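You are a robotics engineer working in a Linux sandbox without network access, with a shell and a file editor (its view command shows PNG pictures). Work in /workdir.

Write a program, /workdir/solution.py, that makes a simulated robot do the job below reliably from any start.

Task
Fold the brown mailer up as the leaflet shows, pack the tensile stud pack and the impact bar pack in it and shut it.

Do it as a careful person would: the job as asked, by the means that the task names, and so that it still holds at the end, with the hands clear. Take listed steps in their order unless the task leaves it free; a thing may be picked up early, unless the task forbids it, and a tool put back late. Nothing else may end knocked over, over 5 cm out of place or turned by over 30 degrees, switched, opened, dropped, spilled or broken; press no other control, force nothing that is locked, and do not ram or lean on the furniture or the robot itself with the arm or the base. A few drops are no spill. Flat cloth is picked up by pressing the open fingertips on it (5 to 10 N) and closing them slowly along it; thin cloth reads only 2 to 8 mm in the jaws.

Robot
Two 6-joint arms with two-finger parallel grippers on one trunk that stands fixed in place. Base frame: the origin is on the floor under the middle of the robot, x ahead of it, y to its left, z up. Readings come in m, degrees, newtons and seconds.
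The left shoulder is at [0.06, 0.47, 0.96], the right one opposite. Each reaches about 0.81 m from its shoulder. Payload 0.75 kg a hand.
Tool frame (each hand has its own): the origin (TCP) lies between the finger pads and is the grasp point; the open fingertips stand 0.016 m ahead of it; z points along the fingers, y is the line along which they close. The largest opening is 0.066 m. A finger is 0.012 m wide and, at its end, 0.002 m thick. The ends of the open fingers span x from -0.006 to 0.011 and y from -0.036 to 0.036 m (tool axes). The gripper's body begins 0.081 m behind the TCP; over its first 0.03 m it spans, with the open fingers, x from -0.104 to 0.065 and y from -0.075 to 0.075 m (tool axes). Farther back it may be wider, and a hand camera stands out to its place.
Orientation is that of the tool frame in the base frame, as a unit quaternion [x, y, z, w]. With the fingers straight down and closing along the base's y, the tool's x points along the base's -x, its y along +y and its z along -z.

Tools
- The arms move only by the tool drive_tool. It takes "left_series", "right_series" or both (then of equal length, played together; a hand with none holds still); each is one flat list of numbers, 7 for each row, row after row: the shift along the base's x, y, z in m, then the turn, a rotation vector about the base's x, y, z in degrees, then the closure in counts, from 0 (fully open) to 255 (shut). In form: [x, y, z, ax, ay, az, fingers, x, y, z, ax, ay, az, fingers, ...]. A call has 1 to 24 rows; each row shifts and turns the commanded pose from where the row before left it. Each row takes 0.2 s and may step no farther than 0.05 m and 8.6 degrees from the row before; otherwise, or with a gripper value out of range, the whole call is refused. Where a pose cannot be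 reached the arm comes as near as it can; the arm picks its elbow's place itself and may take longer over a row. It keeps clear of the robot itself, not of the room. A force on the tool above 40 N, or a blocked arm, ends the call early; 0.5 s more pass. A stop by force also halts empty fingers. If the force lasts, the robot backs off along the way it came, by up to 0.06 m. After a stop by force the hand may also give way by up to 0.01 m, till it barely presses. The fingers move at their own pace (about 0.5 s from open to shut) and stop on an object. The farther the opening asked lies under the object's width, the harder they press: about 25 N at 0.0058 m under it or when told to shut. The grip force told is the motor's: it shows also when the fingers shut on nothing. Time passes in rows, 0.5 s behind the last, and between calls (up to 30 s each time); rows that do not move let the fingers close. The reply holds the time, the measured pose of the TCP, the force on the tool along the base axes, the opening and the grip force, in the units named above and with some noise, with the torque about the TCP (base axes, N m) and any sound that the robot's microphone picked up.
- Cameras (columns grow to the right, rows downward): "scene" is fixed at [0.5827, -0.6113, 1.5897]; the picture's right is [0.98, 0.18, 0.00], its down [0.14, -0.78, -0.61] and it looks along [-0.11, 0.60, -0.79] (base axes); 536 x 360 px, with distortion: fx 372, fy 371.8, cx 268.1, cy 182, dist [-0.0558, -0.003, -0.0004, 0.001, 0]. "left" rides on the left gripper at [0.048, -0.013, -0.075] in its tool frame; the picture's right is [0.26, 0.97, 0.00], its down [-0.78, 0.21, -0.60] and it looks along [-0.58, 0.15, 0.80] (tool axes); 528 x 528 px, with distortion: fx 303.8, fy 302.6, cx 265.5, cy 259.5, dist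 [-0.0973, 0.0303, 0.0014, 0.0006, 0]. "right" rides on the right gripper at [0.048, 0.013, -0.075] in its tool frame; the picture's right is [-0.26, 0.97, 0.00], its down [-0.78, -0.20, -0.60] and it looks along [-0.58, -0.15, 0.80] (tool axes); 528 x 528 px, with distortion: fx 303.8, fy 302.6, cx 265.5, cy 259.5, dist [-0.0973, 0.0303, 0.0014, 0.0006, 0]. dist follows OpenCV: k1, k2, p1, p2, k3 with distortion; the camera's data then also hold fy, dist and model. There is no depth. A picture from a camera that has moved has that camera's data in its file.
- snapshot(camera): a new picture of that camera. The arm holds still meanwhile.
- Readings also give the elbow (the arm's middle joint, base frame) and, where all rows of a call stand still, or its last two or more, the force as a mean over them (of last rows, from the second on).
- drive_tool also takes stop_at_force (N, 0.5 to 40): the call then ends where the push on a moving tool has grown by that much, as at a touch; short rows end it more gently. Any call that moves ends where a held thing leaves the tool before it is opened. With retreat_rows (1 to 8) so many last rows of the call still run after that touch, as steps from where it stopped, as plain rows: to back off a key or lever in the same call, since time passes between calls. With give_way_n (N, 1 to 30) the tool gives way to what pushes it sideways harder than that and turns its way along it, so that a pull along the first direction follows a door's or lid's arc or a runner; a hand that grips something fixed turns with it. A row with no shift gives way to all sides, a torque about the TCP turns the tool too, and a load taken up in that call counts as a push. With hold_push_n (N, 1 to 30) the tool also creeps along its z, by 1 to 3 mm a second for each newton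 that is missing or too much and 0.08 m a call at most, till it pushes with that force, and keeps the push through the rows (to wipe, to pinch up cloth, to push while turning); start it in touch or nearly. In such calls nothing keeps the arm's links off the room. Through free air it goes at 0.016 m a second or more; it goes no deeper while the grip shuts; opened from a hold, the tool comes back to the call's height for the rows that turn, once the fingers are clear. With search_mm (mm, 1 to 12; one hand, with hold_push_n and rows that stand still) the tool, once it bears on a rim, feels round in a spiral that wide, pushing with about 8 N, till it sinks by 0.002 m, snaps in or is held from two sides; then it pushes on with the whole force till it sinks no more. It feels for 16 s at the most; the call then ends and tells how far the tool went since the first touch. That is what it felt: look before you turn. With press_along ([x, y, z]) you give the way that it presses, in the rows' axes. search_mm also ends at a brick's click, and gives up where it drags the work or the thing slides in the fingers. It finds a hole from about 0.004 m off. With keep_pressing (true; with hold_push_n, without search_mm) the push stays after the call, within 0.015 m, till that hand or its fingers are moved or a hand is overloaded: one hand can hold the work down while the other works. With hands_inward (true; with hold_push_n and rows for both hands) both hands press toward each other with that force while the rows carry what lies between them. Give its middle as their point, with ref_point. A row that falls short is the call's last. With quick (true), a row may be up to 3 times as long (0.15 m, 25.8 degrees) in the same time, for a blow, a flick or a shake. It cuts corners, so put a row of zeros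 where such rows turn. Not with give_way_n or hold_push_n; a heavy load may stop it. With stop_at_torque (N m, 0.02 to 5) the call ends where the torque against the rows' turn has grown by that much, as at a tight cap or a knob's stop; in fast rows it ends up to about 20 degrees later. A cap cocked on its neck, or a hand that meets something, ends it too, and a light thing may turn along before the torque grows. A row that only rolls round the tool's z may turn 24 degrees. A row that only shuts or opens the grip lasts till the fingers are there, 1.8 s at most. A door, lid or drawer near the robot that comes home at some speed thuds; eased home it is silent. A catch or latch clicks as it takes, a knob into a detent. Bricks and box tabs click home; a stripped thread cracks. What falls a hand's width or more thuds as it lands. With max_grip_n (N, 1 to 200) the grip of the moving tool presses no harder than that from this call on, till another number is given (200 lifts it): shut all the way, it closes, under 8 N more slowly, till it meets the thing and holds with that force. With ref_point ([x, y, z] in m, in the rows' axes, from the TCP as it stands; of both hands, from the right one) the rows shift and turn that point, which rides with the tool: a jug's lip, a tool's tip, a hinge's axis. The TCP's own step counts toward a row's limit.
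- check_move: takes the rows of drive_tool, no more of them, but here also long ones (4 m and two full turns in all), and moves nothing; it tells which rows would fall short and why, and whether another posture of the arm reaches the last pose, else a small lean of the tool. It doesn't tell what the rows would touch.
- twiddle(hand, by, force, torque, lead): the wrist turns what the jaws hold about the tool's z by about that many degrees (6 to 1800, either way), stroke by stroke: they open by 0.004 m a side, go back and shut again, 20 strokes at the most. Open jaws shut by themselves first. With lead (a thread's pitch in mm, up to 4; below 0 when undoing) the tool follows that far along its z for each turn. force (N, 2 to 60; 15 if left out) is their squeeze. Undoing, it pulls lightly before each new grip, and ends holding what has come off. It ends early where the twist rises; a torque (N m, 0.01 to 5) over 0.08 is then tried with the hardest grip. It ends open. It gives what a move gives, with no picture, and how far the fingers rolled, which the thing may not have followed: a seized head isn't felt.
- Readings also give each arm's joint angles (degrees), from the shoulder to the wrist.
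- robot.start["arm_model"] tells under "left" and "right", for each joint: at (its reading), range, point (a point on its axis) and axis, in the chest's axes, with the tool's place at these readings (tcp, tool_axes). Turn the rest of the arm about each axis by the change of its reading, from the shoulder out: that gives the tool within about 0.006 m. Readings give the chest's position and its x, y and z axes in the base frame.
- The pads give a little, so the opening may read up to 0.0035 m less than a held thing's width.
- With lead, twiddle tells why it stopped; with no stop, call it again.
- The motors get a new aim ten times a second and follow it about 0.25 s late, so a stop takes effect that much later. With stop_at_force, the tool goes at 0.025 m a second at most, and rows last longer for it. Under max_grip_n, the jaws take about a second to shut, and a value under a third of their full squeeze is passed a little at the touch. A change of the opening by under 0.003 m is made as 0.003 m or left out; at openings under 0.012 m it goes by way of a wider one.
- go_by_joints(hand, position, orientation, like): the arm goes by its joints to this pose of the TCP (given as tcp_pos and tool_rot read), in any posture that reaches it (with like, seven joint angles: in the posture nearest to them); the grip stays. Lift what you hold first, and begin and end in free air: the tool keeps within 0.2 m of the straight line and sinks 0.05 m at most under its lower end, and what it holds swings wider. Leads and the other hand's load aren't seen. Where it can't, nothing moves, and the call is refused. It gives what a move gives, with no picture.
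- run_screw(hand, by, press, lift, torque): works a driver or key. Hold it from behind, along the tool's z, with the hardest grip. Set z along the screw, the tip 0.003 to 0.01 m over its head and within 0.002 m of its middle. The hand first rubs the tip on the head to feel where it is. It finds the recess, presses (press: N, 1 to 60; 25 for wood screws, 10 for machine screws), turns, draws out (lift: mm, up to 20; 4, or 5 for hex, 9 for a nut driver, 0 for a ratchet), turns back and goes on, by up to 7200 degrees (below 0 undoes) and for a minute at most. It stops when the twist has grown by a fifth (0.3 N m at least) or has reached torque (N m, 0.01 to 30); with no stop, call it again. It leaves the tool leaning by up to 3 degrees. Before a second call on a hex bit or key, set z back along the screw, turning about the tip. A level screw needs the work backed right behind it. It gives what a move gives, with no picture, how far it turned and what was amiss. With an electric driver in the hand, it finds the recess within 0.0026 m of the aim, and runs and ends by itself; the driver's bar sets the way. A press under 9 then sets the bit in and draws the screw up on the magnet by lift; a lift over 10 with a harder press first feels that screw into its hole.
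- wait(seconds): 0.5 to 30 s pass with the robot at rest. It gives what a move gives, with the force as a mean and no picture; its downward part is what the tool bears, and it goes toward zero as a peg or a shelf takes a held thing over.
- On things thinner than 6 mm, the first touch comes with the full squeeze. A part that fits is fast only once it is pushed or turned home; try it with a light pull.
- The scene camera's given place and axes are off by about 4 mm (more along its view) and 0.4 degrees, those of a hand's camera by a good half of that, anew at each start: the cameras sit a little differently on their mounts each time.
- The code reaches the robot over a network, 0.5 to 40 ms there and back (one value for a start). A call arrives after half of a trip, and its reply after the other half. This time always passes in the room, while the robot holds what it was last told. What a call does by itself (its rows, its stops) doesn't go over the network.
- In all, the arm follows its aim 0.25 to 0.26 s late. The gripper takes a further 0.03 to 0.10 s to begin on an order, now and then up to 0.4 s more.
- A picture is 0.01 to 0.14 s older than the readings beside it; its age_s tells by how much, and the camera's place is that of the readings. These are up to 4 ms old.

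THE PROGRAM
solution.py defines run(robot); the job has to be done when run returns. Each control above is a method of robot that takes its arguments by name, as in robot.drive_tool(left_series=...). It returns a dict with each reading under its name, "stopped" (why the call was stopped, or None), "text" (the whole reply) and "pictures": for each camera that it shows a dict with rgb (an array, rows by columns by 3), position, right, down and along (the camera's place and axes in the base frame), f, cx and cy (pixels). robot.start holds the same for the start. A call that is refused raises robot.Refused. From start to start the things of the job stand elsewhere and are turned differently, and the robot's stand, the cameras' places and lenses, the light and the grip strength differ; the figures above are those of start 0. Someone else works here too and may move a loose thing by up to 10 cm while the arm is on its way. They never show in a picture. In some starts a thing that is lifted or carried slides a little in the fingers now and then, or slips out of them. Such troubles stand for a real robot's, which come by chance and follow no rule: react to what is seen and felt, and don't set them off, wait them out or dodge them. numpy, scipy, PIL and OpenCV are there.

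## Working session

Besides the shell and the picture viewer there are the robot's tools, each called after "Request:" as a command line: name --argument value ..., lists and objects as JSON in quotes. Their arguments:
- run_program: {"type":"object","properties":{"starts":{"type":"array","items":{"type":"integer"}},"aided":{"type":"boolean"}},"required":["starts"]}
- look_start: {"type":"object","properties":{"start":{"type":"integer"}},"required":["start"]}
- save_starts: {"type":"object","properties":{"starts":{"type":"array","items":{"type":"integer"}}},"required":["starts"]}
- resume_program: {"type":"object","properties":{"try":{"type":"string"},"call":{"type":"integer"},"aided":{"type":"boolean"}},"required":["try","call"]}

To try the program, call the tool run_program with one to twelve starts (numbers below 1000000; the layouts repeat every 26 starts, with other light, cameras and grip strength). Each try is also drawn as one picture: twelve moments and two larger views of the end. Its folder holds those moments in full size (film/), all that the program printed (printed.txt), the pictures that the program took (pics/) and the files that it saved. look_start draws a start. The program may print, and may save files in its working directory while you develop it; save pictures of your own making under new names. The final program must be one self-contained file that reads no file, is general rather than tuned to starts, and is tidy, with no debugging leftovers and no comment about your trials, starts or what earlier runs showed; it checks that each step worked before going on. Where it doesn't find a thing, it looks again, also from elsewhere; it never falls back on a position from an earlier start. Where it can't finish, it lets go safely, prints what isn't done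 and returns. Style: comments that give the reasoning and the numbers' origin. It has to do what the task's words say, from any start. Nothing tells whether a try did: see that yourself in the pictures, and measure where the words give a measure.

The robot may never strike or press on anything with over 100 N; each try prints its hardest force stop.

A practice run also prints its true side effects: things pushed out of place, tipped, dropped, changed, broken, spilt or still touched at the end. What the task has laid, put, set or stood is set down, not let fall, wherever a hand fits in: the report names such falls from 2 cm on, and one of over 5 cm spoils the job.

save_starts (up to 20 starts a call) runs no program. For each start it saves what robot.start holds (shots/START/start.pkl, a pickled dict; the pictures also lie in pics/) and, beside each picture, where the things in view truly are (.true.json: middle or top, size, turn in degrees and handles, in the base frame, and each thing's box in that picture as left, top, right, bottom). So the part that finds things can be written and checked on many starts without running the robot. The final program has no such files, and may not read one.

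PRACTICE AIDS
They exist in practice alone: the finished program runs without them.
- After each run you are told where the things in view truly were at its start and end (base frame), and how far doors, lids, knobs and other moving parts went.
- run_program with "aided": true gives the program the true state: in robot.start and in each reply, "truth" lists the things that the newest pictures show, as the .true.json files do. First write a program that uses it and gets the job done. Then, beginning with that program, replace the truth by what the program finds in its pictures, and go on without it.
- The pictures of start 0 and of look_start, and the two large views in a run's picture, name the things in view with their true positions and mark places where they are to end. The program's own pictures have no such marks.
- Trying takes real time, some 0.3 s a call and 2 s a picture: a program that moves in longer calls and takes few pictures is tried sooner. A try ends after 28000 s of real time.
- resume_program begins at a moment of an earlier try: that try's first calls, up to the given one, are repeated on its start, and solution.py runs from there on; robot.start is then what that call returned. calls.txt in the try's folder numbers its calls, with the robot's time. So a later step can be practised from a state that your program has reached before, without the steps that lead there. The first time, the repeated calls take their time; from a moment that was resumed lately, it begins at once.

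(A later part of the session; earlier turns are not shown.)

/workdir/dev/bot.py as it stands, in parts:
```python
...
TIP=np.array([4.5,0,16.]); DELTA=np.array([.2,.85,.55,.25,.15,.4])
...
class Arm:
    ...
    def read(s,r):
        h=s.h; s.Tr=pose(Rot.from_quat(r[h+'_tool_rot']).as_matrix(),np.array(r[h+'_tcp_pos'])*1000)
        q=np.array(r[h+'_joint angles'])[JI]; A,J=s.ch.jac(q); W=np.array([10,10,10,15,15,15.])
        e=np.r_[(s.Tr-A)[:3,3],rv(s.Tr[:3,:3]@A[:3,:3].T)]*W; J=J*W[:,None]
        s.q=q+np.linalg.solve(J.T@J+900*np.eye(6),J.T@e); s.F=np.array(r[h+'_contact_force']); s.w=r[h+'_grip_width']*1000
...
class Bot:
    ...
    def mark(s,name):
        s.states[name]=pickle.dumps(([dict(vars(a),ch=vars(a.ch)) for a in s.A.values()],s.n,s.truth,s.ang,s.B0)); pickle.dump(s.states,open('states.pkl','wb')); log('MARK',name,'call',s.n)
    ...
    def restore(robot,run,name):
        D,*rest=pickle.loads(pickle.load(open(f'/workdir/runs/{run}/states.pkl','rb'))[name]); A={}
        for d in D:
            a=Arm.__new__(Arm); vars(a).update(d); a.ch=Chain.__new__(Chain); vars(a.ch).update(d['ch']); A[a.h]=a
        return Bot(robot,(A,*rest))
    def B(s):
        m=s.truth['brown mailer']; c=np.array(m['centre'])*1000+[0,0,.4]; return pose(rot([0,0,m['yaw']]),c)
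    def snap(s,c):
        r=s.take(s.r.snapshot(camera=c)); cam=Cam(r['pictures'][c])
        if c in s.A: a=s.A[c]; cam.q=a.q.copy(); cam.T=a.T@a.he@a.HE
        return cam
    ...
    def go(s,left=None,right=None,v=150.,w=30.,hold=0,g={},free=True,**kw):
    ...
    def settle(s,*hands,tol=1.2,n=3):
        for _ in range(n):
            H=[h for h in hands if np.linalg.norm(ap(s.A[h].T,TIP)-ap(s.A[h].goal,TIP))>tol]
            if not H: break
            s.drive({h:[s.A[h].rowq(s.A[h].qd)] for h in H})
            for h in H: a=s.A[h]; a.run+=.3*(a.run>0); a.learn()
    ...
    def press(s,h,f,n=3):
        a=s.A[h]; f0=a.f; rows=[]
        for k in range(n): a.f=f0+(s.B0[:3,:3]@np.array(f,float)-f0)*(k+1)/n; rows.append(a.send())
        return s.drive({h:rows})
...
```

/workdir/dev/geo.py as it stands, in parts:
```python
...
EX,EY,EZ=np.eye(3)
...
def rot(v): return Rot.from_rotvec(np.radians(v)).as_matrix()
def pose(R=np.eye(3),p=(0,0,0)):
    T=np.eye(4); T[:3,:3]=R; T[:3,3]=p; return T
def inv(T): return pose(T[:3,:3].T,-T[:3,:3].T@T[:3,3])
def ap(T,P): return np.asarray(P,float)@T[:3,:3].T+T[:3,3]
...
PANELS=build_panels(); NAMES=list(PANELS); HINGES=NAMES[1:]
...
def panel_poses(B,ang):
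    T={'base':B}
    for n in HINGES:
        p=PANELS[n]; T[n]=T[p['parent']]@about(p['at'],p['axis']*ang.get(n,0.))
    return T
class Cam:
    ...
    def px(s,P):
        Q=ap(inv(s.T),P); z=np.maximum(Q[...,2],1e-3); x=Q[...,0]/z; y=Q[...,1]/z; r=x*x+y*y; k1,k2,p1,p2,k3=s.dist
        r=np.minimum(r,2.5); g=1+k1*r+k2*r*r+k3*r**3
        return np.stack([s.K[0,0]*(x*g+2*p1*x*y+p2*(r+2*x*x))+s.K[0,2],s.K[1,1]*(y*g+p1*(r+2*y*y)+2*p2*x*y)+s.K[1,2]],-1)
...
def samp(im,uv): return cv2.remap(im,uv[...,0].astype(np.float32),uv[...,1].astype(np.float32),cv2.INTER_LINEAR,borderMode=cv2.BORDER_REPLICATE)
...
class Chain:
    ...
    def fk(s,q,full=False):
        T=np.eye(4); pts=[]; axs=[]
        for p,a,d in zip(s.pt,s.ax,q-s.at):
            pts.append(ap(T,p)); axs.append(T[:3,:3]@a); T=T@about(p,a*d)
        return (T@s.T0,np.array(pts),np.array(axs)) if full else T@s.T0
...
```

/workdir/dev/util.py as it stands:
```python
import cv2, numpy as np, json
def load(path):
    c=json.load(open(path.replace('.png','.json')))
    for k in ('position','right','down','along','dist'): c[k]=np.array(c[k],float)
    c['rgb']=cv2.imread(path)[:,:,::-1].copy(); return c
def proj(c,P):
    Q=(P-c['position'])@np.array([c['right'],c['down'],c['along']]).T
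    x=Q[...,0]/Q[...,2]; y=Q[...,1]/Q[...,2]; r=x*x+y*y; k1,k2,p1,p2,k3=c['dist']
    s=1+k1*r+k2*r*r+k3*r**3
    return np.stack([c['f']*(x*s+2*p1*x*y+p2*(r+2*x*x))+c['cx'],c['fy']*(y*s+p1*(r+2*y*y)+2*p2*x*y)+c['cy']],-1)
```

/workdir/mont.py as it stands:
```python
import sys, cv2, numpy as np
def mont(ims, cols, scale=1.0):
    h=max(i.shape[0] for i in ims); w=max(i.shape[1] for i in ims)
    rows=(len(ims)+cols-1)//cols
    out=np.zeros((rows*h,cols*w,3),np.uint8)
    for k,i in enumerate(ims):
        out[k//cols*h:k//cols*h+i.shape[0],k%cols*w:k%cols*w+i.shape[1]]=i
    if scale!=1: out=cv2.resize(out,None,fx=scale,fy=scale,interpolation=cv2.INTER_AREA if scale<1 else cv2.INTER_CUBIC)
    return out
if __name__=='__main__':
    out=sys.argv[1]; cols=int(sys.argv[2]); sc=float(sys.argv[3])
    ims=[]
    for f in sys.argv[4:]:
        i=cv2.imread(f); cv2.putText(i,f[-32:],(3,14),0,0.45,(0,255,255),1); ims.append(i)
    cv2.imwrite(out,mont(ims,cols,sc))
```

```bash
cd /workdir && cat dev/bot.py && cat dev/e10.py && cat dev/dry.py && cat b.sh last.sh
```

```text
HANDS=('left','right'); JI=[0,1,3,4,5,6]
SHORT={'front wall':'front','back wall':'back','lid':'lid','tuck flap':'tuck'}
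for s_,k_ in(('left','L'),('right','R')):
    SHORT.update({s_+' front ear':'fear'+k_,s_+' back ear':'bear'+k_,s_+' outer wall':'outer'+k_,s_+' wall top':'top'+k_,s_+' inner wall':'inner'+k_,s_+' lid wing':'wing'+k_})
TIP=np.array([4.5,0,16.]); DELTA=np.array([.2,.85,.55,.25,.15,.4])
KP=np.array([1.45,4.6,4.3,.5,1.25,.2])
SH={'left':np.array([60,470,960.]),'right':np.array([60,-470,960.])}
LOGF=open('log.txt','w')
def log(*a): print(*a,file=LOGF,flush=True)
def interp(A,B,u): return pose(rot(rv(B[:3,:3]@A[:3,:3].T)*u)@A[:3,:3],A[:3,3]+u*(B-A)[:3,3])
def at(p,z,y,tip=TIP):
    R=frame(z,y); return pose(R,np.asarray(p,float)-R@tip)
def dirn(az,el):
    a,e=np.radians([az,el]); return np.array([np.cos(a)*np.cos(e),np.sin(a)*np.cos(e),-np.sin(e)])
def hor(az): return dirn(az,0)
SAG=np.array([0,.118,.132,.36,.36,0]); F0=np.array([.305,.219,.391,.111,.096,.324]); F1=np.array([0,.4,.11,.3,.26,0])
class Arm:
    def __init__(s,h,st):
        s.h=h; s.ch=Chain(st['arm_model'][h]); s.off=np.zeros(6); s.s=np.zeros(6); s.read(st)
        s.cmd=s.Tr.copy(); s.qd=s.q.copy(); s.qc=s.q.copy(); s.g=0; s.HE=inv(s.Tr)@Cam(st['pictures'][h]).T0; s.he=np.eye(4)
        s.x=np.c_[np.zeros(6),np.ones(6)]; s.P=np.tile(np.diag([.2**2,.15**2]),(6,1,1)); s.f=np.zeros(3); s.qh=s.q.copy(); s.run=np.zeros(6); s.way=0.; s.fr=F0
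    def read(s,r):
        h=s.h; s.Tr=pose(Rot.from_quat(r[h+'_tool_rot']).as_matrix(),np.array(r[h+'_tcp_pos'])*1000)
        q=np.array(r[h+'_joint angles'])[JI]; A,J=s.ch.jac(q); W=np.array([10,10,10,15,15,15.])
        e=np.r_[(s.Tr-A)[:3,3],rv(s.Tr[:3,:3]@A[:3,:3].T)]*W; J=J*W[:,None]
        s.q=q+np.linalg.solve(J.T@J+900*np.eye(6),J.T@e); s.F=np.array(r[h+'_contact_force']); s.w=r[h+'_grip_width']*1000
    @property
    def T(s): return s.ch.fk(s.q+s.off)
    @property
    def goal(s): return s.ch.fk(s.qd+s.off)
    def row(s,T):
        q,e=s.ch.ik(T,s.qd+s.off); q=q-s.off
        if e>.5 or (q<s.ch.lim[:,0]+1).any() or (q>s.ch.lim[:,1]-1).any(): raise RuntimeError(f'{s.h} unreachable {T[:3,3]} {q} {e}')
        return s.rowq(q)
    def rowq(s,q):
        d=q-s.qh; mv=abs(d)>[.03,.03,.04,.1,.1,.2]; sg=np.where(mv,np.sign(d),s.s)
        s.run=np.where(sg==s.s,s.run,0)+abs(d)*mv; s.s=sg; s.qh=np.where(mv,q,s.qh); s.way+=abs(q-s.qd)[:5].max(); s.qd=q; return s.send()
    def send(s):
        T,p,a=s.ch.fk(s.qd+s.off,True); push=np.einsum('ij,j->i',np.cross(a,ap(T,TIP)-p),s.f)/1000/KP
        sag=-SAG*s.ch.grav(s.qd+s.off); s.fr=s.s*(F0+F1*abs(sag+push*SAG*KP))
        s.qc=s.qd+sag+s.x[:,0]+s.fr*s.x[:,1]+push; C=s.ch.fk(s.qc); r=[*((C-s.cmd)[:3,3]/1000),*rv(C[:3,:3]@s.cmd[:3,:3].T),s.g]; s.cmd=C; return r
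    def learn(s):
        s.P[:,0,0]+=min(s.way,60)*.0005+.0002; s.way=0.
        for j in np.where(s.run>.3)[0]:
            H=np.array([1,s.fr[j]]); K=s.P[j]@H/(H@s.P[j]@H+[.09,.1,.15,.2,.17,.22][j]**2); s.x[j]+=K*np.clip(s.qd[j]-s.q[j],-.8,.8); s.P[j]-=np.outer(K,H@s.P[j])
        s.qh=s.q.copy(); s.run*=0
class Bot:
    def __init__(s,robot,state=None):
        s.r=robot; s.truth={}; s.ang={}; s.shots=[]; s.hist=[]; s.errs=[]; s.n=0; s.states={}
        if state: s.A,s.n,s.truth,s.ang,s.B0=state
        else: s.A={h:Arm(h,robot.start) for h in HANDS}
        s.L,s.R=s.A['left'],s.A['right']; s.take(robot.start,0)
    def take(s,r,n=1):
        s.n+=n
        if 'left_tcp_pos' in r:
            for a in s.A.values(): a.read(r)
        s.fresh=[]
        for t in r.get('truth',[]):
            s.truth[t['name']]=t; k=SHORT.get(t['name'][13:])
            if k: s.ang[k]=t['now']; s.fresh.append(k)
        odd=[l for l in r['text'].split('\n') if not any(k in l for k in('time:','_tcp_pos','_tool_rot','_contact_force','_mean force','_ft_torque','_grip_','_joint angles','_elbow','joints allow','chest ','taken'))]
        if odd and n: log('  ODD',s.n,odd)
        return r
    def mark(s,name):
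        s.states[name]=pickle.dumps(([dict(vars(a),ch=vars(a.ch)) for a in s.A.values()],s.n,s.truth,s.ang,s.B0)); pickle.dump(s.states,open('states.pkl','wb')); log('MARK',name,'call',s.n)
    @staticmethod
    def restore(robot,run,name):
        D,*rest=pickle.loads(pickle.load(open(f'/workdir/runs/{run}/states.pkl','rb'))[name]); A={}
        for d in D:
            a=Arm.__new__(Arm); vars(a).update(d); a.ch=Chain.__new__(Chain); vars(a.ch).update(d['ch']); A[a.h]=a
        return Bot(robot,(A,*rest))
    def B(s):
        m=s.truth['brown mailer']; c=np.array(m['centre'])*1000+[0,0,.4]; return pose(rot([0,0,m['yaw']]),c)
    def snap(s,c):
        r=s.take(s.r.snapshot(camera=c)); cam=Cam(r['pictures'][c])
        if c in s.A: a=s.A[c]; cam.q=a.q.copy(); cam.T=a.T@a.he@a.HE
        return cam
    def drive(s,rows,**kw):
        n=len(next(iter(rows.values())))
        for i in range(0,n,24):
            r=s.take(s.r.drive_tool(**{h+'_series':[float(x) for row in rr[i:i+24] for x in row] for h,rr in rows.items()},**kw))
            if r['stopped']:
                log('STOP',s.n,r['stopped']); print('STOP',r['stopped'][:90])
                for h in rows: a=s.A[h]; a.cmd=a.Tr.copy(); a.qd=a.q.copy(); a.qh=a.q.copy(); a.f=np.zeros(3); a.run*=0
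                break
        for h in rows: a=s.A[h]; s.hist.append((s.n,h,a.qc.copy(),a.qd.copy(),a.q.copy(),a.s.copy()))
        return r
    def go(s,left=None,right=None,v=150.,w=30.,hold=0,g={},free=True,**kw):
        P={h:(T if isinstance(T,list) else [T]) for h,T in(('left',left),('right',right)) if T is not None}
        m=max(len(p) for p in P.values()); P={h:p+[p[-1]]*(m-len(p)) for h,p in P.items()}; rows={h:[] for h in P}
        for h in P: s.A[h].g=g.get(h,s.A[h].g)
        for k in range(m):
            S={h:s.A[h].goal for h in P}
            n=max(1,*[int(np.ceil(max(np.linalg.norm((P[h][k]-S[h])[:3,3])/v,np.linalg.norm(rv(P[h][k][:3,:3]@S[h][:3,:3].T))/w)*5-1e-6)) for h in P])
            for h in P: rows[h]+=[s.A[h].row(interp(S[h],P[h][k],(i+1)/n)) for i in range(n)]
        for h in P: rows[h]+=[[0]*6+[s.A[h].g]]*hold
        r=s.drive(rows,**kw)
        if free:
            for h in P: a=s.A[h]; s.errs.append(ap(a.T,TIP)-ap(a.goal,TIP)); a.learn()
        return r
    def settle(s,*hands,tol=1.2,n=3):
        for _ in range(n):
            H=[h for h in hands if np.linalg.norm(ap(s.A[h].T,TIP)-ap(s.A[h].goal,TIP))>tol]
            if not H: break
            s.drive({h:[s.A[h].rowq(s.A[h].qd)] for h in H})
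            for h in H: a=s.A[h]; a.run+=.3*(a.run>0); a.learn()
    def sync(s,h):
        a=s.A[h]; T=pose(p=[0,0,10])@a.Tr; s.take(s.r.go_by_joints(hand=h,position=[float(x) for x in T[:3,3]/1000],orientation=[float(x) for x in Rot.from_matrix(T[:3,:3]).as_quat()]))
        a.cmd=T; a.qd=a.q.copy(); a.qh=a.q.copy()
    def press(s,h,f,n=3):
        a=s.A[h]; f0=a.f; rows=[]
        for k in range(n): a.f=f0+(s.B0[:3,:3]@np.array(f,float)-f0)*(k+1)/n; rows.append(a.send())
        return s.drive({h:rows})
    def grip(s,h,g,n=3,**kw):
        s.A[h].g=g; return s.drive({h:[[0]*6+[g]]*n},**kw)
    def tip(s,h,tip=TIP): return ap(inv(s.B0)@s.A[h].T,tip)
    def say(s,tag,*names,hands=HANDS):
        m=s.truth['brown mailer']; d=ap(inv(s.B0),np.array(m['centre'])*1000)
        log(s.n,tag,*[f'{h[0]} tip {s.tip(h).round(1)} err {(s.tip(h)-ap(inv(s.B0)@s.A[h].goal,TIP)).round(1)} F {(s.B0[:3,:3].T@s.A[h].F).round(0)}' for h in hands],'box',d.round(0),m['yaw'],m['tilt'],*[f"{n}={s.ang.get(n)}{'' if n in s.fresh else '?'}" for n in names])
    def calibrate(s,h,views):
        a=s.A[h]; B=s.B0; D=[]
        for T in views:
            s.go(**{h:T},hold=3); c=s.snap(h); n,e,(P,ng,tg,ee,_)=fit_flat(c,B); k=abs(ee)<1.2
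            log('cal',h,n,round(e,2),a.q.round(0))
            if n>60 and e<.45: D.append((c,P[k],ng[k],tg[k]))
            def res(x):
                o=[]
                for c,P,n,t in D:
                    c.T=a.ch.fk(c.q+x[:6])@pose(rot(x[9:12]),x[6:9])@a.HE; o.append(np.einsum('ij,ij->i',c.px(P)-t,n))
                return np.r_[np.concatenate(o)/3,x[:6]/[1,1,1,3,3,3],x[6:9]/1.5,x[9:12]/.2]
            if D:
                r=least_squares(res,np.zeros(12)); a.off=r.x[:6]; a.he=pose(rot(r.x[9:]),r.x[6:9]); log('  ',r.x,'rms',(3*r.fun[:-12].std()).round(2))
def calib_views(b,h):
    B=b.B0; out=[]
    for pb,tilt,lean,roll in ([((20,10,200),0,0,0),((40,0,130),-10,20,40),((20,-30,130),15,-20,-30),((-20,40,110),25,5,-70)] if h=='left' else [((0,-30,200),10,0,0),((0,-70,130),30,20,50),((30,-60,130),30,-20,-50),((0,-30,130),35,5,80)]):
        p=ap(B,pb); d=unit((p-SH[h])*[1,1,0]); side=np.cross(EZ,d)
        for t in range(tilt,70,5):
            T=pose(rot(-side*t+d*lean)@frame(-EZ,side)@rot([0,0,roll]),p); q,e=b.A[h].ch.ik(T,[50,30,70,0,60,0])
            if e<.1 and q[2]>40: break
        out.append(T)
    return out
PARK={'left':pose(DOWN,[330,300,1020]),'right':pose(DOWN,[330,-300,1020])}
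def begin(robot):
    b=Bot(robot); b.B0=b.B(); b.sync('left'); b.sync('right'); b.go(**PARK)
    for h in HANDS: b.calibrate(h,calib_views(b,h)); b.go(**{h:PARK[h]})
    b.snap('scene'); b.mark('cal'); return b
def run(robot):
    b=Bot.restore(robot,'018_start4','cal'); D=[]
    P=np.array([400,-120,900.]); b.go(right=pose(DOWN,P))
    L=b.L
    # left camera looks along -y at the right hand
    Rc=frame([0,-1,-.1],[0,0,-1]); C=pose(Rc,[400,170,1040]); 
    best=None
    for roll in(0,90,-90,180):
        T=C@pose(rot([0,0,roll]))@inv(L.he@L.HE); q,e=L.ch.ik(T,[70,0,110,40,-30,0]); log(roll,q,e)
        if e<.1 and abs(q[3:]).max()<150 and (best is None or abs(q[5])<abs(best[1][5])): best=(T,q)
    T=L.ch.fk(best[1]-L.off); b.take(robot.go_by_joints(hand='left',position=[float(x) for x in T[:3,3]/1000],orientation=[float(x) for x in Rot.from_matrix(T[:3,:3]).as_quat()]))
    for roll,g in((0,0),(45,0),(90,0),(90,255),(-90,0),(0,255)):
        b.go(right=pose(DOWN@rot([0,0,roll]),P),g={'right':g},hold=4); c=b.snap('left'); D.append((vars(c),b.R.T,b.R.w,b.R.ch.fk(b.R.q+b.R.off,True)[1]))
    W=[]
    for g in (0,30,60,90,120,150,180,200,210,220,230,240,255,230,200,150,90,0): b.grip('right',g); W.append((g,b.R.w))
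    log(W); pickle.dump(D,open('D.pkl','wb'))
# kinematic dry run of solution.py: python3 dev/dry.py START
import sys,pickle,json,os,runpy,numpy as np
from scipy.spatial.transform import Rotation as Rot
st=pickle.load(open(f'/workdir/shots/{sys.argv[1]}/start.pkl','rb')); T={}
for c in('scene','left','right'):
    for t in json.load(open(f'/workdir/shots/{sys.argv[1]}/pics/000_{c}.true.json'))['things']: T[t['name']]=t
st['truth']=list(T.values()); os.makedirs('/tmp/dry',exist_ok=True); os.chdir('/tmp/dry')
import importlib.util
spec=importlib.util.spec_from_file_location('sol','/workdir/solution.py'); G=importlib.util.module_from_spec(spec); spec.loader.exec_module(G)
def calibrate(s,h,views):
    for T in views: s.go(**{h:T})
G.Bot.calibrate=calibrate; G.Arm.read0=G.Arm.read
def read(s,r):
    if hasattr(s,'qd'): s.q=s.qd.copy(); rng.setdefault(s.h,[]).append(s.q)
    else: s.read0(r)
G.Arm.read=read; rng={}
class Robot:
    start=st
    def drive_tool(s,**kw):
        for k,v in kw.items():
            if k.endswith('series'):
                v=np.array(v).reshape(-1,7); assert np.linalg.norm(v[:,:3],axis=1).max()<=.05 and np.linalg.norm(v[:,3:6],axis=1).max()<=8.6,v
        return st
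    def go_by_joints(s,**kw): return st
    def wait(s,**kw): return st
    def snapshot(s,camera): return st
G.run(Robot())
for h,q in rng.items(): print(h,'min',np.min(q,0).round(),'max',np.max(q,0).round())
cat /workdir/dev/geo.py /workdir/dev/bot.py /workdir/dev/$1.py > /workdir/solution.py
d=$(ls -d /workdir/runs/* | tail -1); echo $d; cut -c1-${1:-200} $d/log.txt | tail -${2:-80}
```

Request:
resume_program --try "018_start4" --call 23 --aided true

```text
start 4: the program ran to its end; ended at 93 s after 33 calls; force stops 0; side effects: none; picture: runs/020_start4/film.png
truly, at the start (base frame, m): brown mailer middle [0.371, 0.027, 0.741], turned -53.0 degrees; tensile stud pack middle [0.647, -0.148, 0.756], turned -17.0 degrees; brown mailer inside top [0.375, 0.029, 0.743], turned -53.0 degrees; impact bar pack middle [0.62, -0.24, 0.756], turned -17.0 degrees; brown mailer left outer wall middle [0.294, 0.129, 0.741], turned to 0.0 degrees (shut 90.0, open 0.0); brown mailer left wall top middle [0.274, 0.155, 0.741], turned to 0.0 degrees (shut 90.0, open 0.0); brown mailer left front ear middle [0.226, 0.07, 0.741], turned to -0.0 degrees (shut 90.0, open 0.0); brown mailer left inner wall middle [0.255, 0.181, 0.741], turned to 0.0 degrees (shut 90.0, open 0.0); brown mailer left back ear middle [0.369, 0.179, 0.741], turned to 0.0 degrees (shut 90.0, open 0.0); brown mailer front wall middle [0.299, -0.028, 0.741], turned to 0.0 degrees (shut 90.0, open 0.0); brown mailer back wall middle [0.444, 0.082, 0.741], turned to -0.0 degrees (shut 90.0, open 0.0); brown mailer left lid wing middle [0.451, 0.223, 0.741], turned to 0.0 degrees (shut 90.0, open 0.0); brown mailer lid middle [0.515, 0.136, 0.741], turned to -0.0 degrees (shut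 90.0, open 0.0); brown mailer right outer wall middle [0.449, -0.075, 0.741], turned to 0.0 degrees (shut 90.0, open 0.0); brown mailer right front ear middle [0.374, -0.125, 0.741], turned to -0.0 degrees (shut 90.0, open 0.0); brown mailer right back ear middle [0.517, -0.016, 0.741], turned to 0.0 degrees (shut 90.0, open 0.0)
truly, at the end (base frame, m): brown mailer middle [0.371, 0.027, 0.741], turned -53.0 degrees; tensile stud pack middle [0.647, -0.148, 0.756], turned -17.0 degrees; brown mailer inside top [0.375, 0.029, 0.743], turned -53.0 degrees; impact bar pack middle [0.62, -0.24, 0.756], turned -17.0 degrees; brown mailer right front ear middle [0.374, -0.125, 0.741], turned to -0.0 degrees (shut 90.0, open 0.0); brown mailer right outer wall middle [0.449, -0.075, 0.741], turned to 0.0 degrees (shut 90.0, open 0.0); brown mailer right wall top middle [0.469, -0.101, 0.741], turned to 0.0 degrees (shut 90.0, open 0.0); brown mailer right inner wall middle [0.488, -0.127, 0.741], turned to 0.0 degrees (shut 90.0, open 0.0); brown mailer front wall middle [0.299, -0.028, 0.741], turned to 0.0 degrees (shut 90.0, open 0.0); brown mailer right back ear middle [0.517, -0.016, 0.741], turned to 0.0 degrees (shut 90.0, open 0.0); brown mailer back wall middle [0.444, 0.082, 0.741], turned to -0.0 degrees (shut 90.0, open 0.0); brown mailer left back ear middle [0.369, 0.179, 0.741], turned to 0.0 degrees (shut 90.0, open 0.0); brown mailer left outer wall middle [0.294, 0.129, 0.741], turned to 0.0 degrees (shut 90.0, open 0.0); dispatch board middle [0.634, -0.194, 0.744], turned -17.0 degrees; brown mailer right lid wing middle [0.582, 0.05, 0.741], turned to 0.0 degrees (shut 90.0, open 0.0); brown mailer left wall top middle [0.274, 0.155, 0.741], turned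 to 0.0 degrees (shut 90.0, open 0.0)
truly, parts that move: brown mailer left outer wall turns from 90 (shut) to 0 (open) degrees: 0 at the start, 0 to 0 on the way, 0 at the end; brown mailer left wall top turns from 90 (shut) to 0 (open) degrees: 0 at the start, 0 to 0 on the way, 0 at the end; brown mailer left front ear turns from 90 (shut) to 0 (open) degrees: -0 at the start, -0 to -0 on the way, -0 at the end; brown mailer left inner wall turns from 90 (shut) to 0 (open) degrees: 0 at the start, 0 to 0 on the way, 0 at the end; brown mailer left back ear turns from 90 (shut) to 0 (open) degrees: 0 at the start, 0 to 0 on the way, 0 at the end; brown mailer front wall turns from 90 (shut) to 0 (open) degrees: 0 at the start, 0 to 0 on the way, 0 at the end; brown mailer back wall turns from 90 (shut) to 0 (open) degrees: -0 at the start, -0 to -0 on the way, -0 at the end; brown mailer left lid wing turns from 90 (shut) to 0 (open) degrees: 0 at the start, 0 to 0 on the way, 0 at the end
```

View /workdir/start0/pics/000_scene.png

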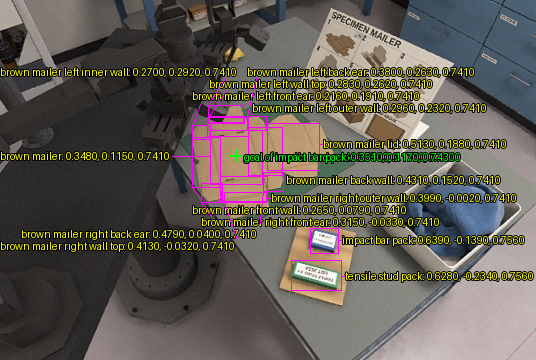

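```bash
cd /workdir && sh last.sh 400 20; ls runs/020_start4 runs/020_start4/pics; python3 mont.py view/m.png 3 1 $(ls runs/020_start4/pics/*left.png | tail -6)
```

```text
/workdir/runs/020_start4
0 [ 32.23  34.66 107.52 -47.09 -96.89 196.58] 2.6312493384577558e-08
90 [ 26.62  37.07  75.42 -97.98 -97.31 145.07] 8.087697606846493e-08
-90 [ 44.78   7.92 124.66 -14.06 -38.68 -97.99] 7.183310572145274e-06
180 [  35.05   12.82   92.77 -131.07  -53.88   87.27] 2.34504398577462e-07
[(0, 66.0), (30, 58.0), (60, 50.8), (90, 42.8), (120, 34.8), (150, 26.8), (180, 19.8), (200, 14.0), (210, 10.8), (220, 9.799999999999999), (230, 6.2), (240, 4.4), (255, 0.0), (230, 6.0), (200, 14.0), (150, 27.0), (90, 43.0), (0, 66.0)]
runs/020_start4:
D.pkl
calls.txt
film
film.png
log.txt
pics
printed.txt
solution.py

runs/020_start4/pics:
031_scene.json
031_scene.png
036_left.json
036_left.png
038_left.json
038_left.png
041_left.json
041_left.png
043_left.json
043_left.png
047_left.json
047_left.png
050_left.json
050_left.png
```

View /workdir/view/m.png

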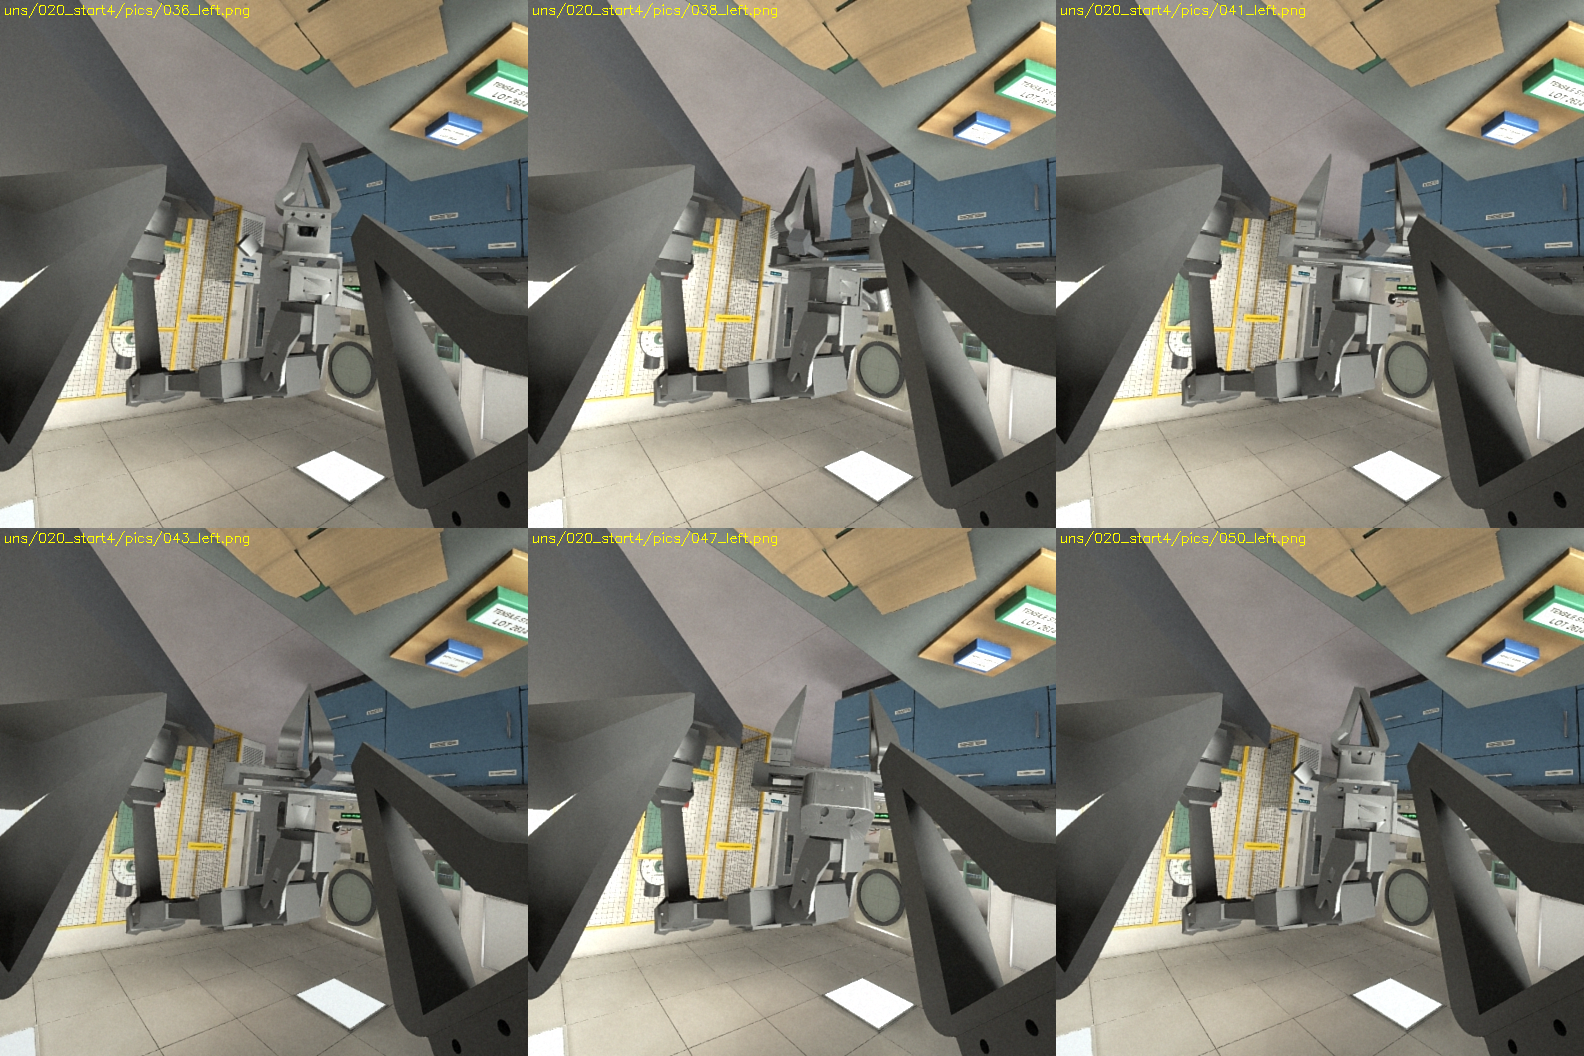

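```bash
cd /workdir && cat > dev/handview.py <<'E'
exec(open('/workdir/dev/geo.py').read())
D=pickle.load(open('/workdir/runs/020_start4/D.pkl','rb')); out=[]
for k,axis in((0,0),(2,1),(3,1),(4,1)):
    v,T,w,pts=D[k]; c=Cam.__new__(Cam); vars(c).update(v)
    print(k,ap(inv(T),c.T[:3,3]),ap(inv(T),pts))
    a=np.arange(-130,130,.6); z=np.arange(-290,40,.6); A,Z=np.meshgrid(a,z); P=np.zeros(A.shape+(3,)); P[...,axis]=A; P[...,2]=Z
    im=samp(c.rgb[:,:,::-1].copy(),c.px(ap(T,P))).copy()
    for g in range(-120,130,20):
        x=int((g+130)/.6); cv2.line(im,(x,0),(x,8),(0,255,255)); cv2.putText(im,str(g),(x-10,20),0,.28,(0,255,255))
        for h in range(-280,40,20): cv2.circle(im,(x,int((h+290)/.6)),1,(0,0,255),-1)
    for h in range(-280,40,20): cv2.putText(im,str(h),(0,int((h+290)/.6)+3),0,.3,(0,255,255))
    out.append(im)
cv2.imwrite('/workdir/view/m.png',np.hstack(out))
E
python3 dev/handview.py
```

```text
0 [  11.07  295.25 -131.69] [[ 341.15 -349.62  -10.38]
 [ 341.26 -349.73  -58.38]
 [ 200.18 -205.17 -288.07]
 [  66.71  -68.38 -229.23]
 [  -0.03   -0.08 -199.77]
 [  -0.01   -0.03  -95.03]]
2 [ 295.4    -9.69 -130.39] [[-349.65 -339.81  -11.82]
 [-349.54 -339.94  -59.82]
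 [-204.74 -199.92 -290.01]
 [ -68.27  -66.7  -229.88]
 [  -0.14   -0.09 -199.77]
 [  -0.01   -0.03  -95.03]]
3 [ 294.85  -12.52 -131.4 ] [[-351.5  -339.65  -12.46]
 [-351.48 -339.62  -60.46]
 [-205.89 -198.88 -289.71]
 [ -68.66  -66.36 -229.78]
 [  -0.14   -0.09 -199.77]
 [  -0.01   -0.03  -95.03]]
4 [-295.5    15.03 -131.51] [[ 351.8   339.35  -12.84]
 [ 351.85  339.17  -60.84]
 [ 206.32  198.09 -289.93]
 [  68.68   66.05 -229.85]
 [  -0.04    0.03 -199.77]
 [  -0.01   -0.03  -95.03]]
```

View /workdir/view/m.png

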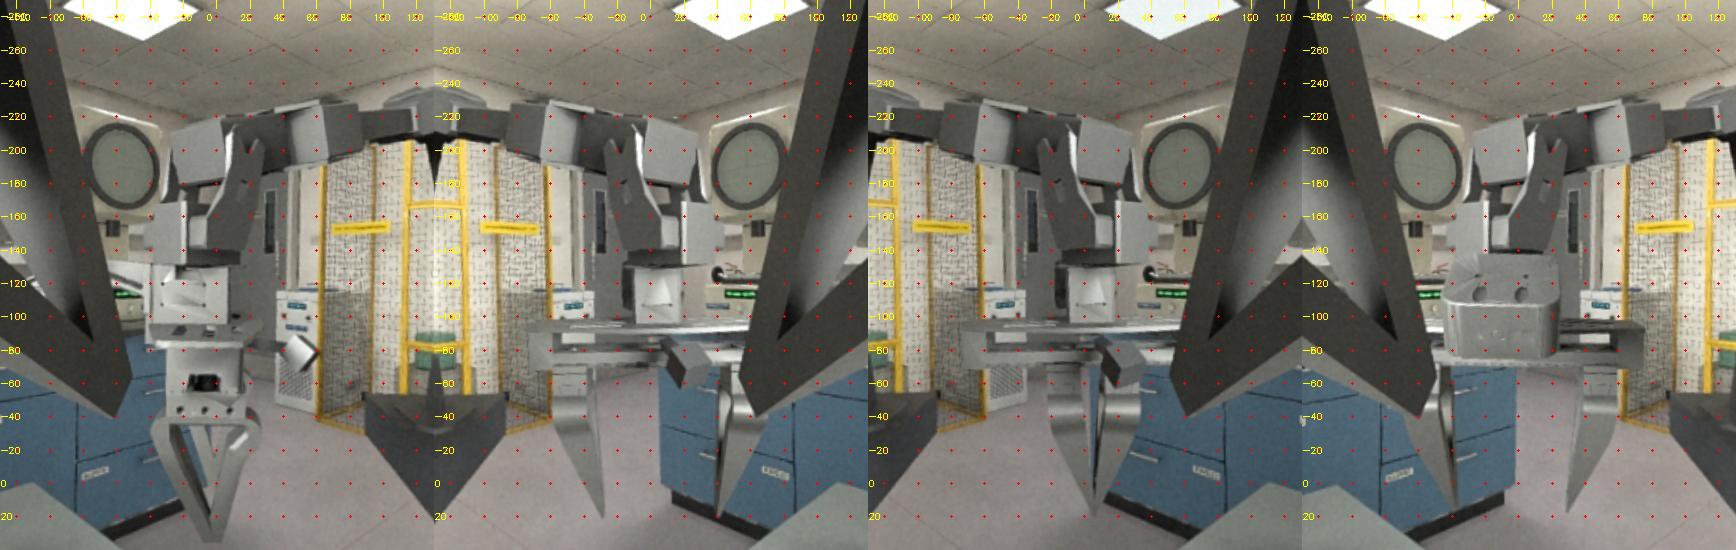

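```bash
cd /workdir
cat dev/maps.py; ls view
```

```text
import sys; sys.path.insert(0,'/workdir/dev'); sys.path.insert(0,'/workdir')
from util import *; from mont import mont
ims=[]; s=0.003
for i in range(26):
    c=load(f'shots/{i}/pics/000_scene.png')
    ys=np.arange(0.6,-0.42,-s); xs=np.arange(0.9,0.09,-s)
    Y,X=np.meshgrid(ys,xs); uv=proj(c,np.stack([X,Y,0*X+0.74],-1)).astype(np.float32)
    im=cv2.remap(c['rgb'][:,:,::-1],uv[...,0],uv[...,1],cv2.INTER_CUBIC)
    im=np.clip(im*(120/im.mean()),0,255).astype(np.uint8)
    P=lambda x,y:(int((0.6-y)/s),int((0.9-x)/s))
    for y in(.47,-.47): cv2.circle(im,P(.06,y),int(.6/s),(0,0,255),1)
    cv2.line(im,P(.18,.6),P(.18,-.5),(255,255,0)); cv2.drawMarker(im,P(.35,.05),(255,0,0),0,10)
    cv2.putText(im,str(i),(3,16),0,.6,(0,255,255),2); ims.append(im)
cv2.imwrite('view/a.png',mont(ims[:25],5))
a.png
b.png
m.png
```

View /workdir/view/a.png

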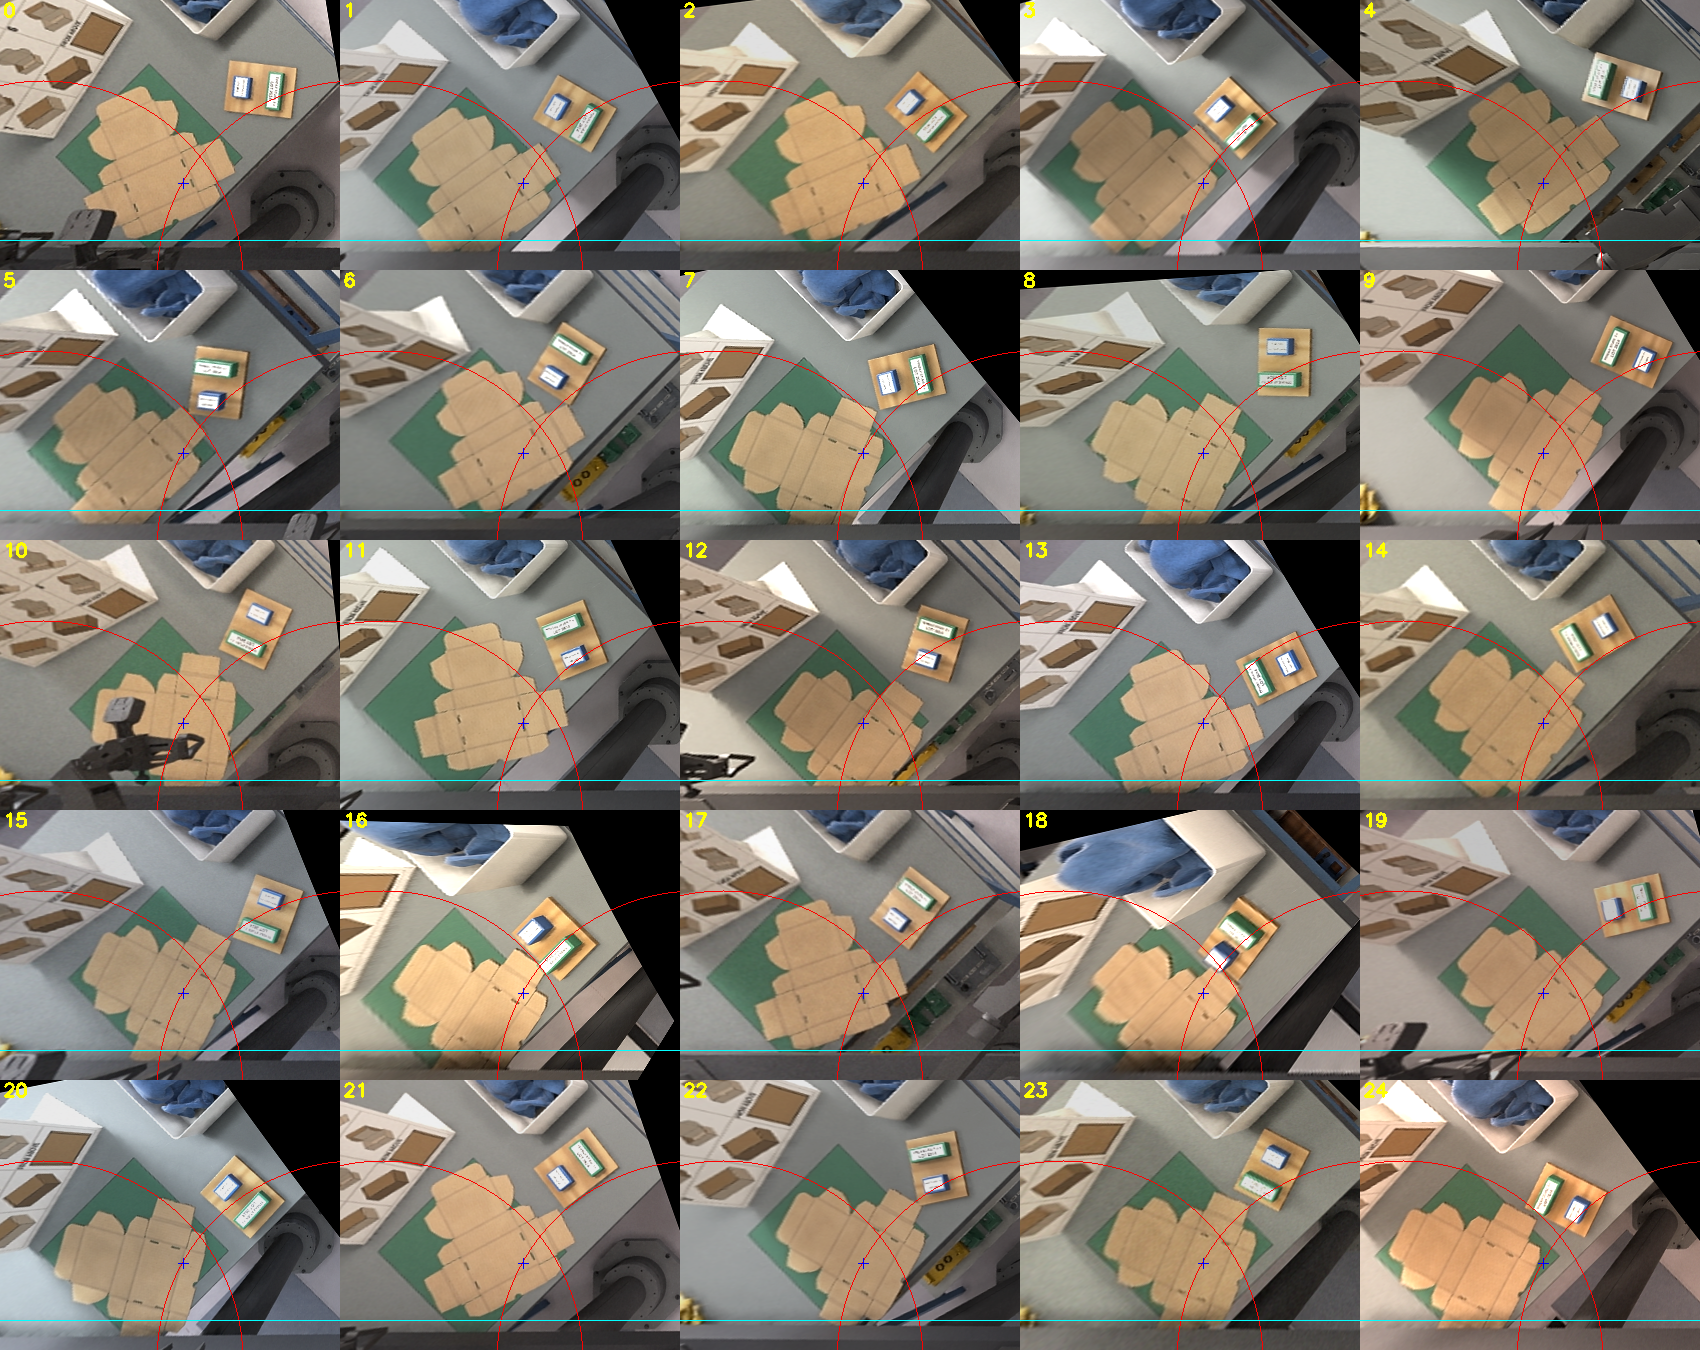

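```bash
cd /workdir && cat > dev/col.py <<'E'
def hand(p,lean=(0,0),az=180,tip=TIP):
    R=rot([-lean[1],lean[0],0])@rot([0,0,az])@np.diag([1.,-1,-1]); return pose(R,np.asarray(p,float)-R@np.asarray(tip,float))
def hand_balls(w):
    F=[(4.5,1.5,12,4),(4.5,3,3,6),(-1,5,-8,7),(9,5,-8,7),(-6,8,-22,9),(12,8,-22,9),(-14,13,-44,13),(14,13,-44,13),(0,13,-36,13),(-8,13,-64,14),(8,13,-64,14)]
    S=[(x,s*(w/2+y),z,r) for s in(-1,1) for x,y,z,r in F]
    S+=[(x,y,-88,15) for x in(-12,12) for y in(-62,-37,-12,12,37,62)]+[(50,0,-77,18),(-45,0,-108,28),(-78,0,-108,28),(0,0,-120,32),(0,0,-160,36),(0,0,-200,34)]
    return np.array(S,float)
def arm_balls(ch,q,w):
    T,p,a=ch.fk(q,True); S=hand_balls(w); S[:,:3]=ap(T,S[:,:3])
    return np.vstack([S,[(*(p[4]+(p[2]-p[4])*u),32) for u in(.17,.34,.5,.67,.84,1)]])
def box_gap(S,T,half):
    d=abs(ap(inv(T),S[:,:3]))-half; return np.linalg.norm(np.maximum(d,0),axis=1)+np.minimum(d.max(1),0)-S[:,3]
def ball_gap(S,U): return (np.linalg.norm(S[:,None,:3]-U[None,:,:3],axis=2)-S[:,None,3]-U[None,:,3]).min()
PLATE=(pose(p=[30,0,810]),np.array([150,600,20.]))
def panel_gaps(S,B,ang,names=HINGES):
    T=panel_poses(B,ang); out={}
    for n in names:
        P=PANELS[n]['poly']; lo,hi=P.min(0),P.max(0); out[n]=box_gap(S,T[n]@pose(p=[*(lo+hi)/2,0]),np.array([*(hi-lo)/2,1.4])).min()
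    return out
def arc(c,r,th,out,up=EZ,off=0.):
    t=np.radians(th); e=np.cos(t)*out+np.sin(t)*up; n=np.sin(t)*out-np.cos(t)*up; return np.asarray(c,float)+r*e+off*n
E
echo 'cat /workdir/dev/geo.py /workdir/dev/bot.py /workdir/dev/col.py /workdir/dev/$1.py > /workdir/solution.py' > b.sh
python3 - <<'E'
s=open('/workdir/dev/dry.py').read()
s=s.replace("""    if hasattr(s,'qd'): s.q=s.qd.copy(); rng.setdefault(s.h,[]).append(s.q)""","""    if hasattr(s,'qd'): s.q=s.qd.copy(); s.w=66*(1-s.g/255); s.Tr=s.ch.fk(s.q)""")
s=s.replace("class Robot:","""rq=G.Arm.rowq; cur={}
def rowq(s,q):
    cur.setdefault(s.h,[]).append(q+s.off); return rq(s,q)
G.Arm.rowq=rowq; dr=G.Bot.drive
def drive(b,rows,**kw):
    n=max([len(v) for v in cur.values()]+[0]); m={}
    def low(k,v): m[k]=min(m.get(k,1e9),v)
    for i in range(n):
        S={}
        for h,a in b.A.items():
            q=cur[h][min(i,len(cur[h])-1)] if h in cur else a.qd+a.off; S[h]=G.arm_balls(a.ch,q,66*(1-a.g/255))
            if h in cur:
                rng.setdefault(h,[]).append(q); low(h+' plate',G.box_gap(S[h],*G.PLATE).min()); low(h+' table',(S[h][22:,2]-S[h][22:,3]).min()-740); low(h+' q5',abs(q[4])); low(h+' q3',q[2]-10)
                if i and i<len(cur[h]): low(h+' step',25-abs(q-cur[h][i-1]).max())
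        low('hands',G.ball_gap(S['left'],S['right']))
    bad={k:round(v) for k,v in m.items() if v<12}; cur.clear()
    if bad: print('call',b.n+1,'line',[f.lineno-N0 for f in traceback.extract_stack() if f.name=='run'],bad)
    return dr(b,rows,**kw)
G.Bot.drive=drive; import traceback
N0=[i for i,l in enumerate(open('/workdir/solution.py')) if l.startswith('def run(')][0]
class Robot:""")
open('/workdir/dev/dry.py','w').write(s)
E
cat > dev/e11.py <<'E'
def run(robot):
    b=Bot.restore(robot,'018_start4','cal'); B=b.B0; H=lambda *a,**k:B@hand(*a,**k)
    N=('back','lid','tuck','wingL','bearL')
    def say(t,snap=False):
        if snap: b.snap('scene')
        b.say(t,*N)
    # holder
    b.go(right=[H((-15,-42,120),(0,-25),-90),H((-15,-42,12),(0,-25),-90)]); b.go(right=H((-15,-42,4),(0,-25),-90),v=30); b.press('right',[0,0,-12]); say('hold')
    x=-25; tp=(4.5,2,16); az=180   # camera to -X: tool y = +Y
    tp=(4.5,-2,16)
    b.go(left=[H((x,298,120),(0,12),az,tp),H((x,298,10),(0,12),az,tp)],g={'left':255}); b.settle('left')
    b.go(left=H((x,297,-1.5),(0,12),az,tp),v=25,free=False); say('down')
    b.go(left=H((x,292.6,-1),(0,12),az,tp),v=15,free=False); b.press('left',[0,-3,0]); say('push')
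    for y,z in((290,12),(285,30),(276,55),(262,80),(240,105),(215,120)):
        b.go(left=H((x,y,z),(0,12+z*.15),az,tp),v=25,free=False); say('lift')
    b.L.f*=0; say('up',True)
    for y,z,l in((180,110,40),(145,85,45),(115,55,45)):
        b.go(left=H((x,y,z),(0,l),az,tp),v=50,free=False); say('in')
    say('in',True); b.mark('mid')
    for th in(60,90,110,130,145,160,172):
        b.go(left=H(arc((x,61.5,0),48,th,EY,off=1.4),(0,45),az,tp),v=30,free=False); say(f'fold {th}',th in(90,130,172))
    b.go(left=[H(arc((x,61.5,0),48,th,EY,off=1.4),(0,45),az,tp) for th in(150,120,90,65)],v=50,free=False); say('back')
    b.go(left=H((x,180,70),(0,45),az,tp)); say('end',True)
E
sh b.sh e11; python3 dev/dry.py 4
```

```text
Traceback (most recent call last):
  File "/workdir/dev/dry.py", line 47, in <module>
    G.run(Robot())
    ~~~~~^^^^^^^^^
  File "/workdir/solution.py", line 306, in run
    b.go(left=[H((x,298,120),(0,12),az,tp),H((x,298,10),(0,12),az,tp)],g={'left':255}); b.settle('left')
    ~~~~^^^^^^^^^^^^^^^^^^^^^^^^^^^^^^^^^^^^^^^^^^^^^^^^^^^^^^^^^^^^^^^^^^^^^^^^^^^^^^
  File "/workdir/solution.py", line 223, in go
    for h in P: rows[h]+=[s.A[h].row(interp(S[h],P[h][k],(i+1)/n)) for i in range(n)]
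                          ~~~~~~~~~~^^^^^^^^^^^^^^^^^^^^^^^^^^^^^^
  File "/workdir/solution.py", line 161, in row
    if e>.5 or (q<s.ch.lim[:,0]+1).any() or (q>s.ch.lim[:,1]-1).any(): raise RuntimeError(f'{s.h} unreachable {T[:3,3]} {q} {e}')
                                                                       ^^^^^^^^^^^^^^^^^^^^^^^^^^^^^^^^^^^^^^^^^^^^^^^^^^^^^^^^^^
RuntimeError: left unreachable [600.88 225.89 876.63] [ 22.68  75.03  -1.46   6.88 110.41 -30.5 ] 16.48875640065023
```

```bash
cd /workdir && sed -i 's/x=-25; tp/x=-45; tp/; s/tp=(4.5,-2,16)/tp=(9,-2,16)/; s/(0,12)/(-15,12)/g; s/(0,12+z\*.15)/(-15,12+z*.15)/; s/(0,l)/(-15,l)/; s/(0,45)/(-15,45)/g; s/(-15,-42,/(-25,-42,/g' dev/e11.py && sh b.sh e11; python3 dev/dry.py 4
```

```text
right min [ 37.  -5.  83. -24.  30.  34.] max [ 66.  44. 106.  -1.  77.  48.]
left min [ 16.  -3.  53.   1.  60. -55.] max [ 35.  57. 104.  57.  85.  25.]
```

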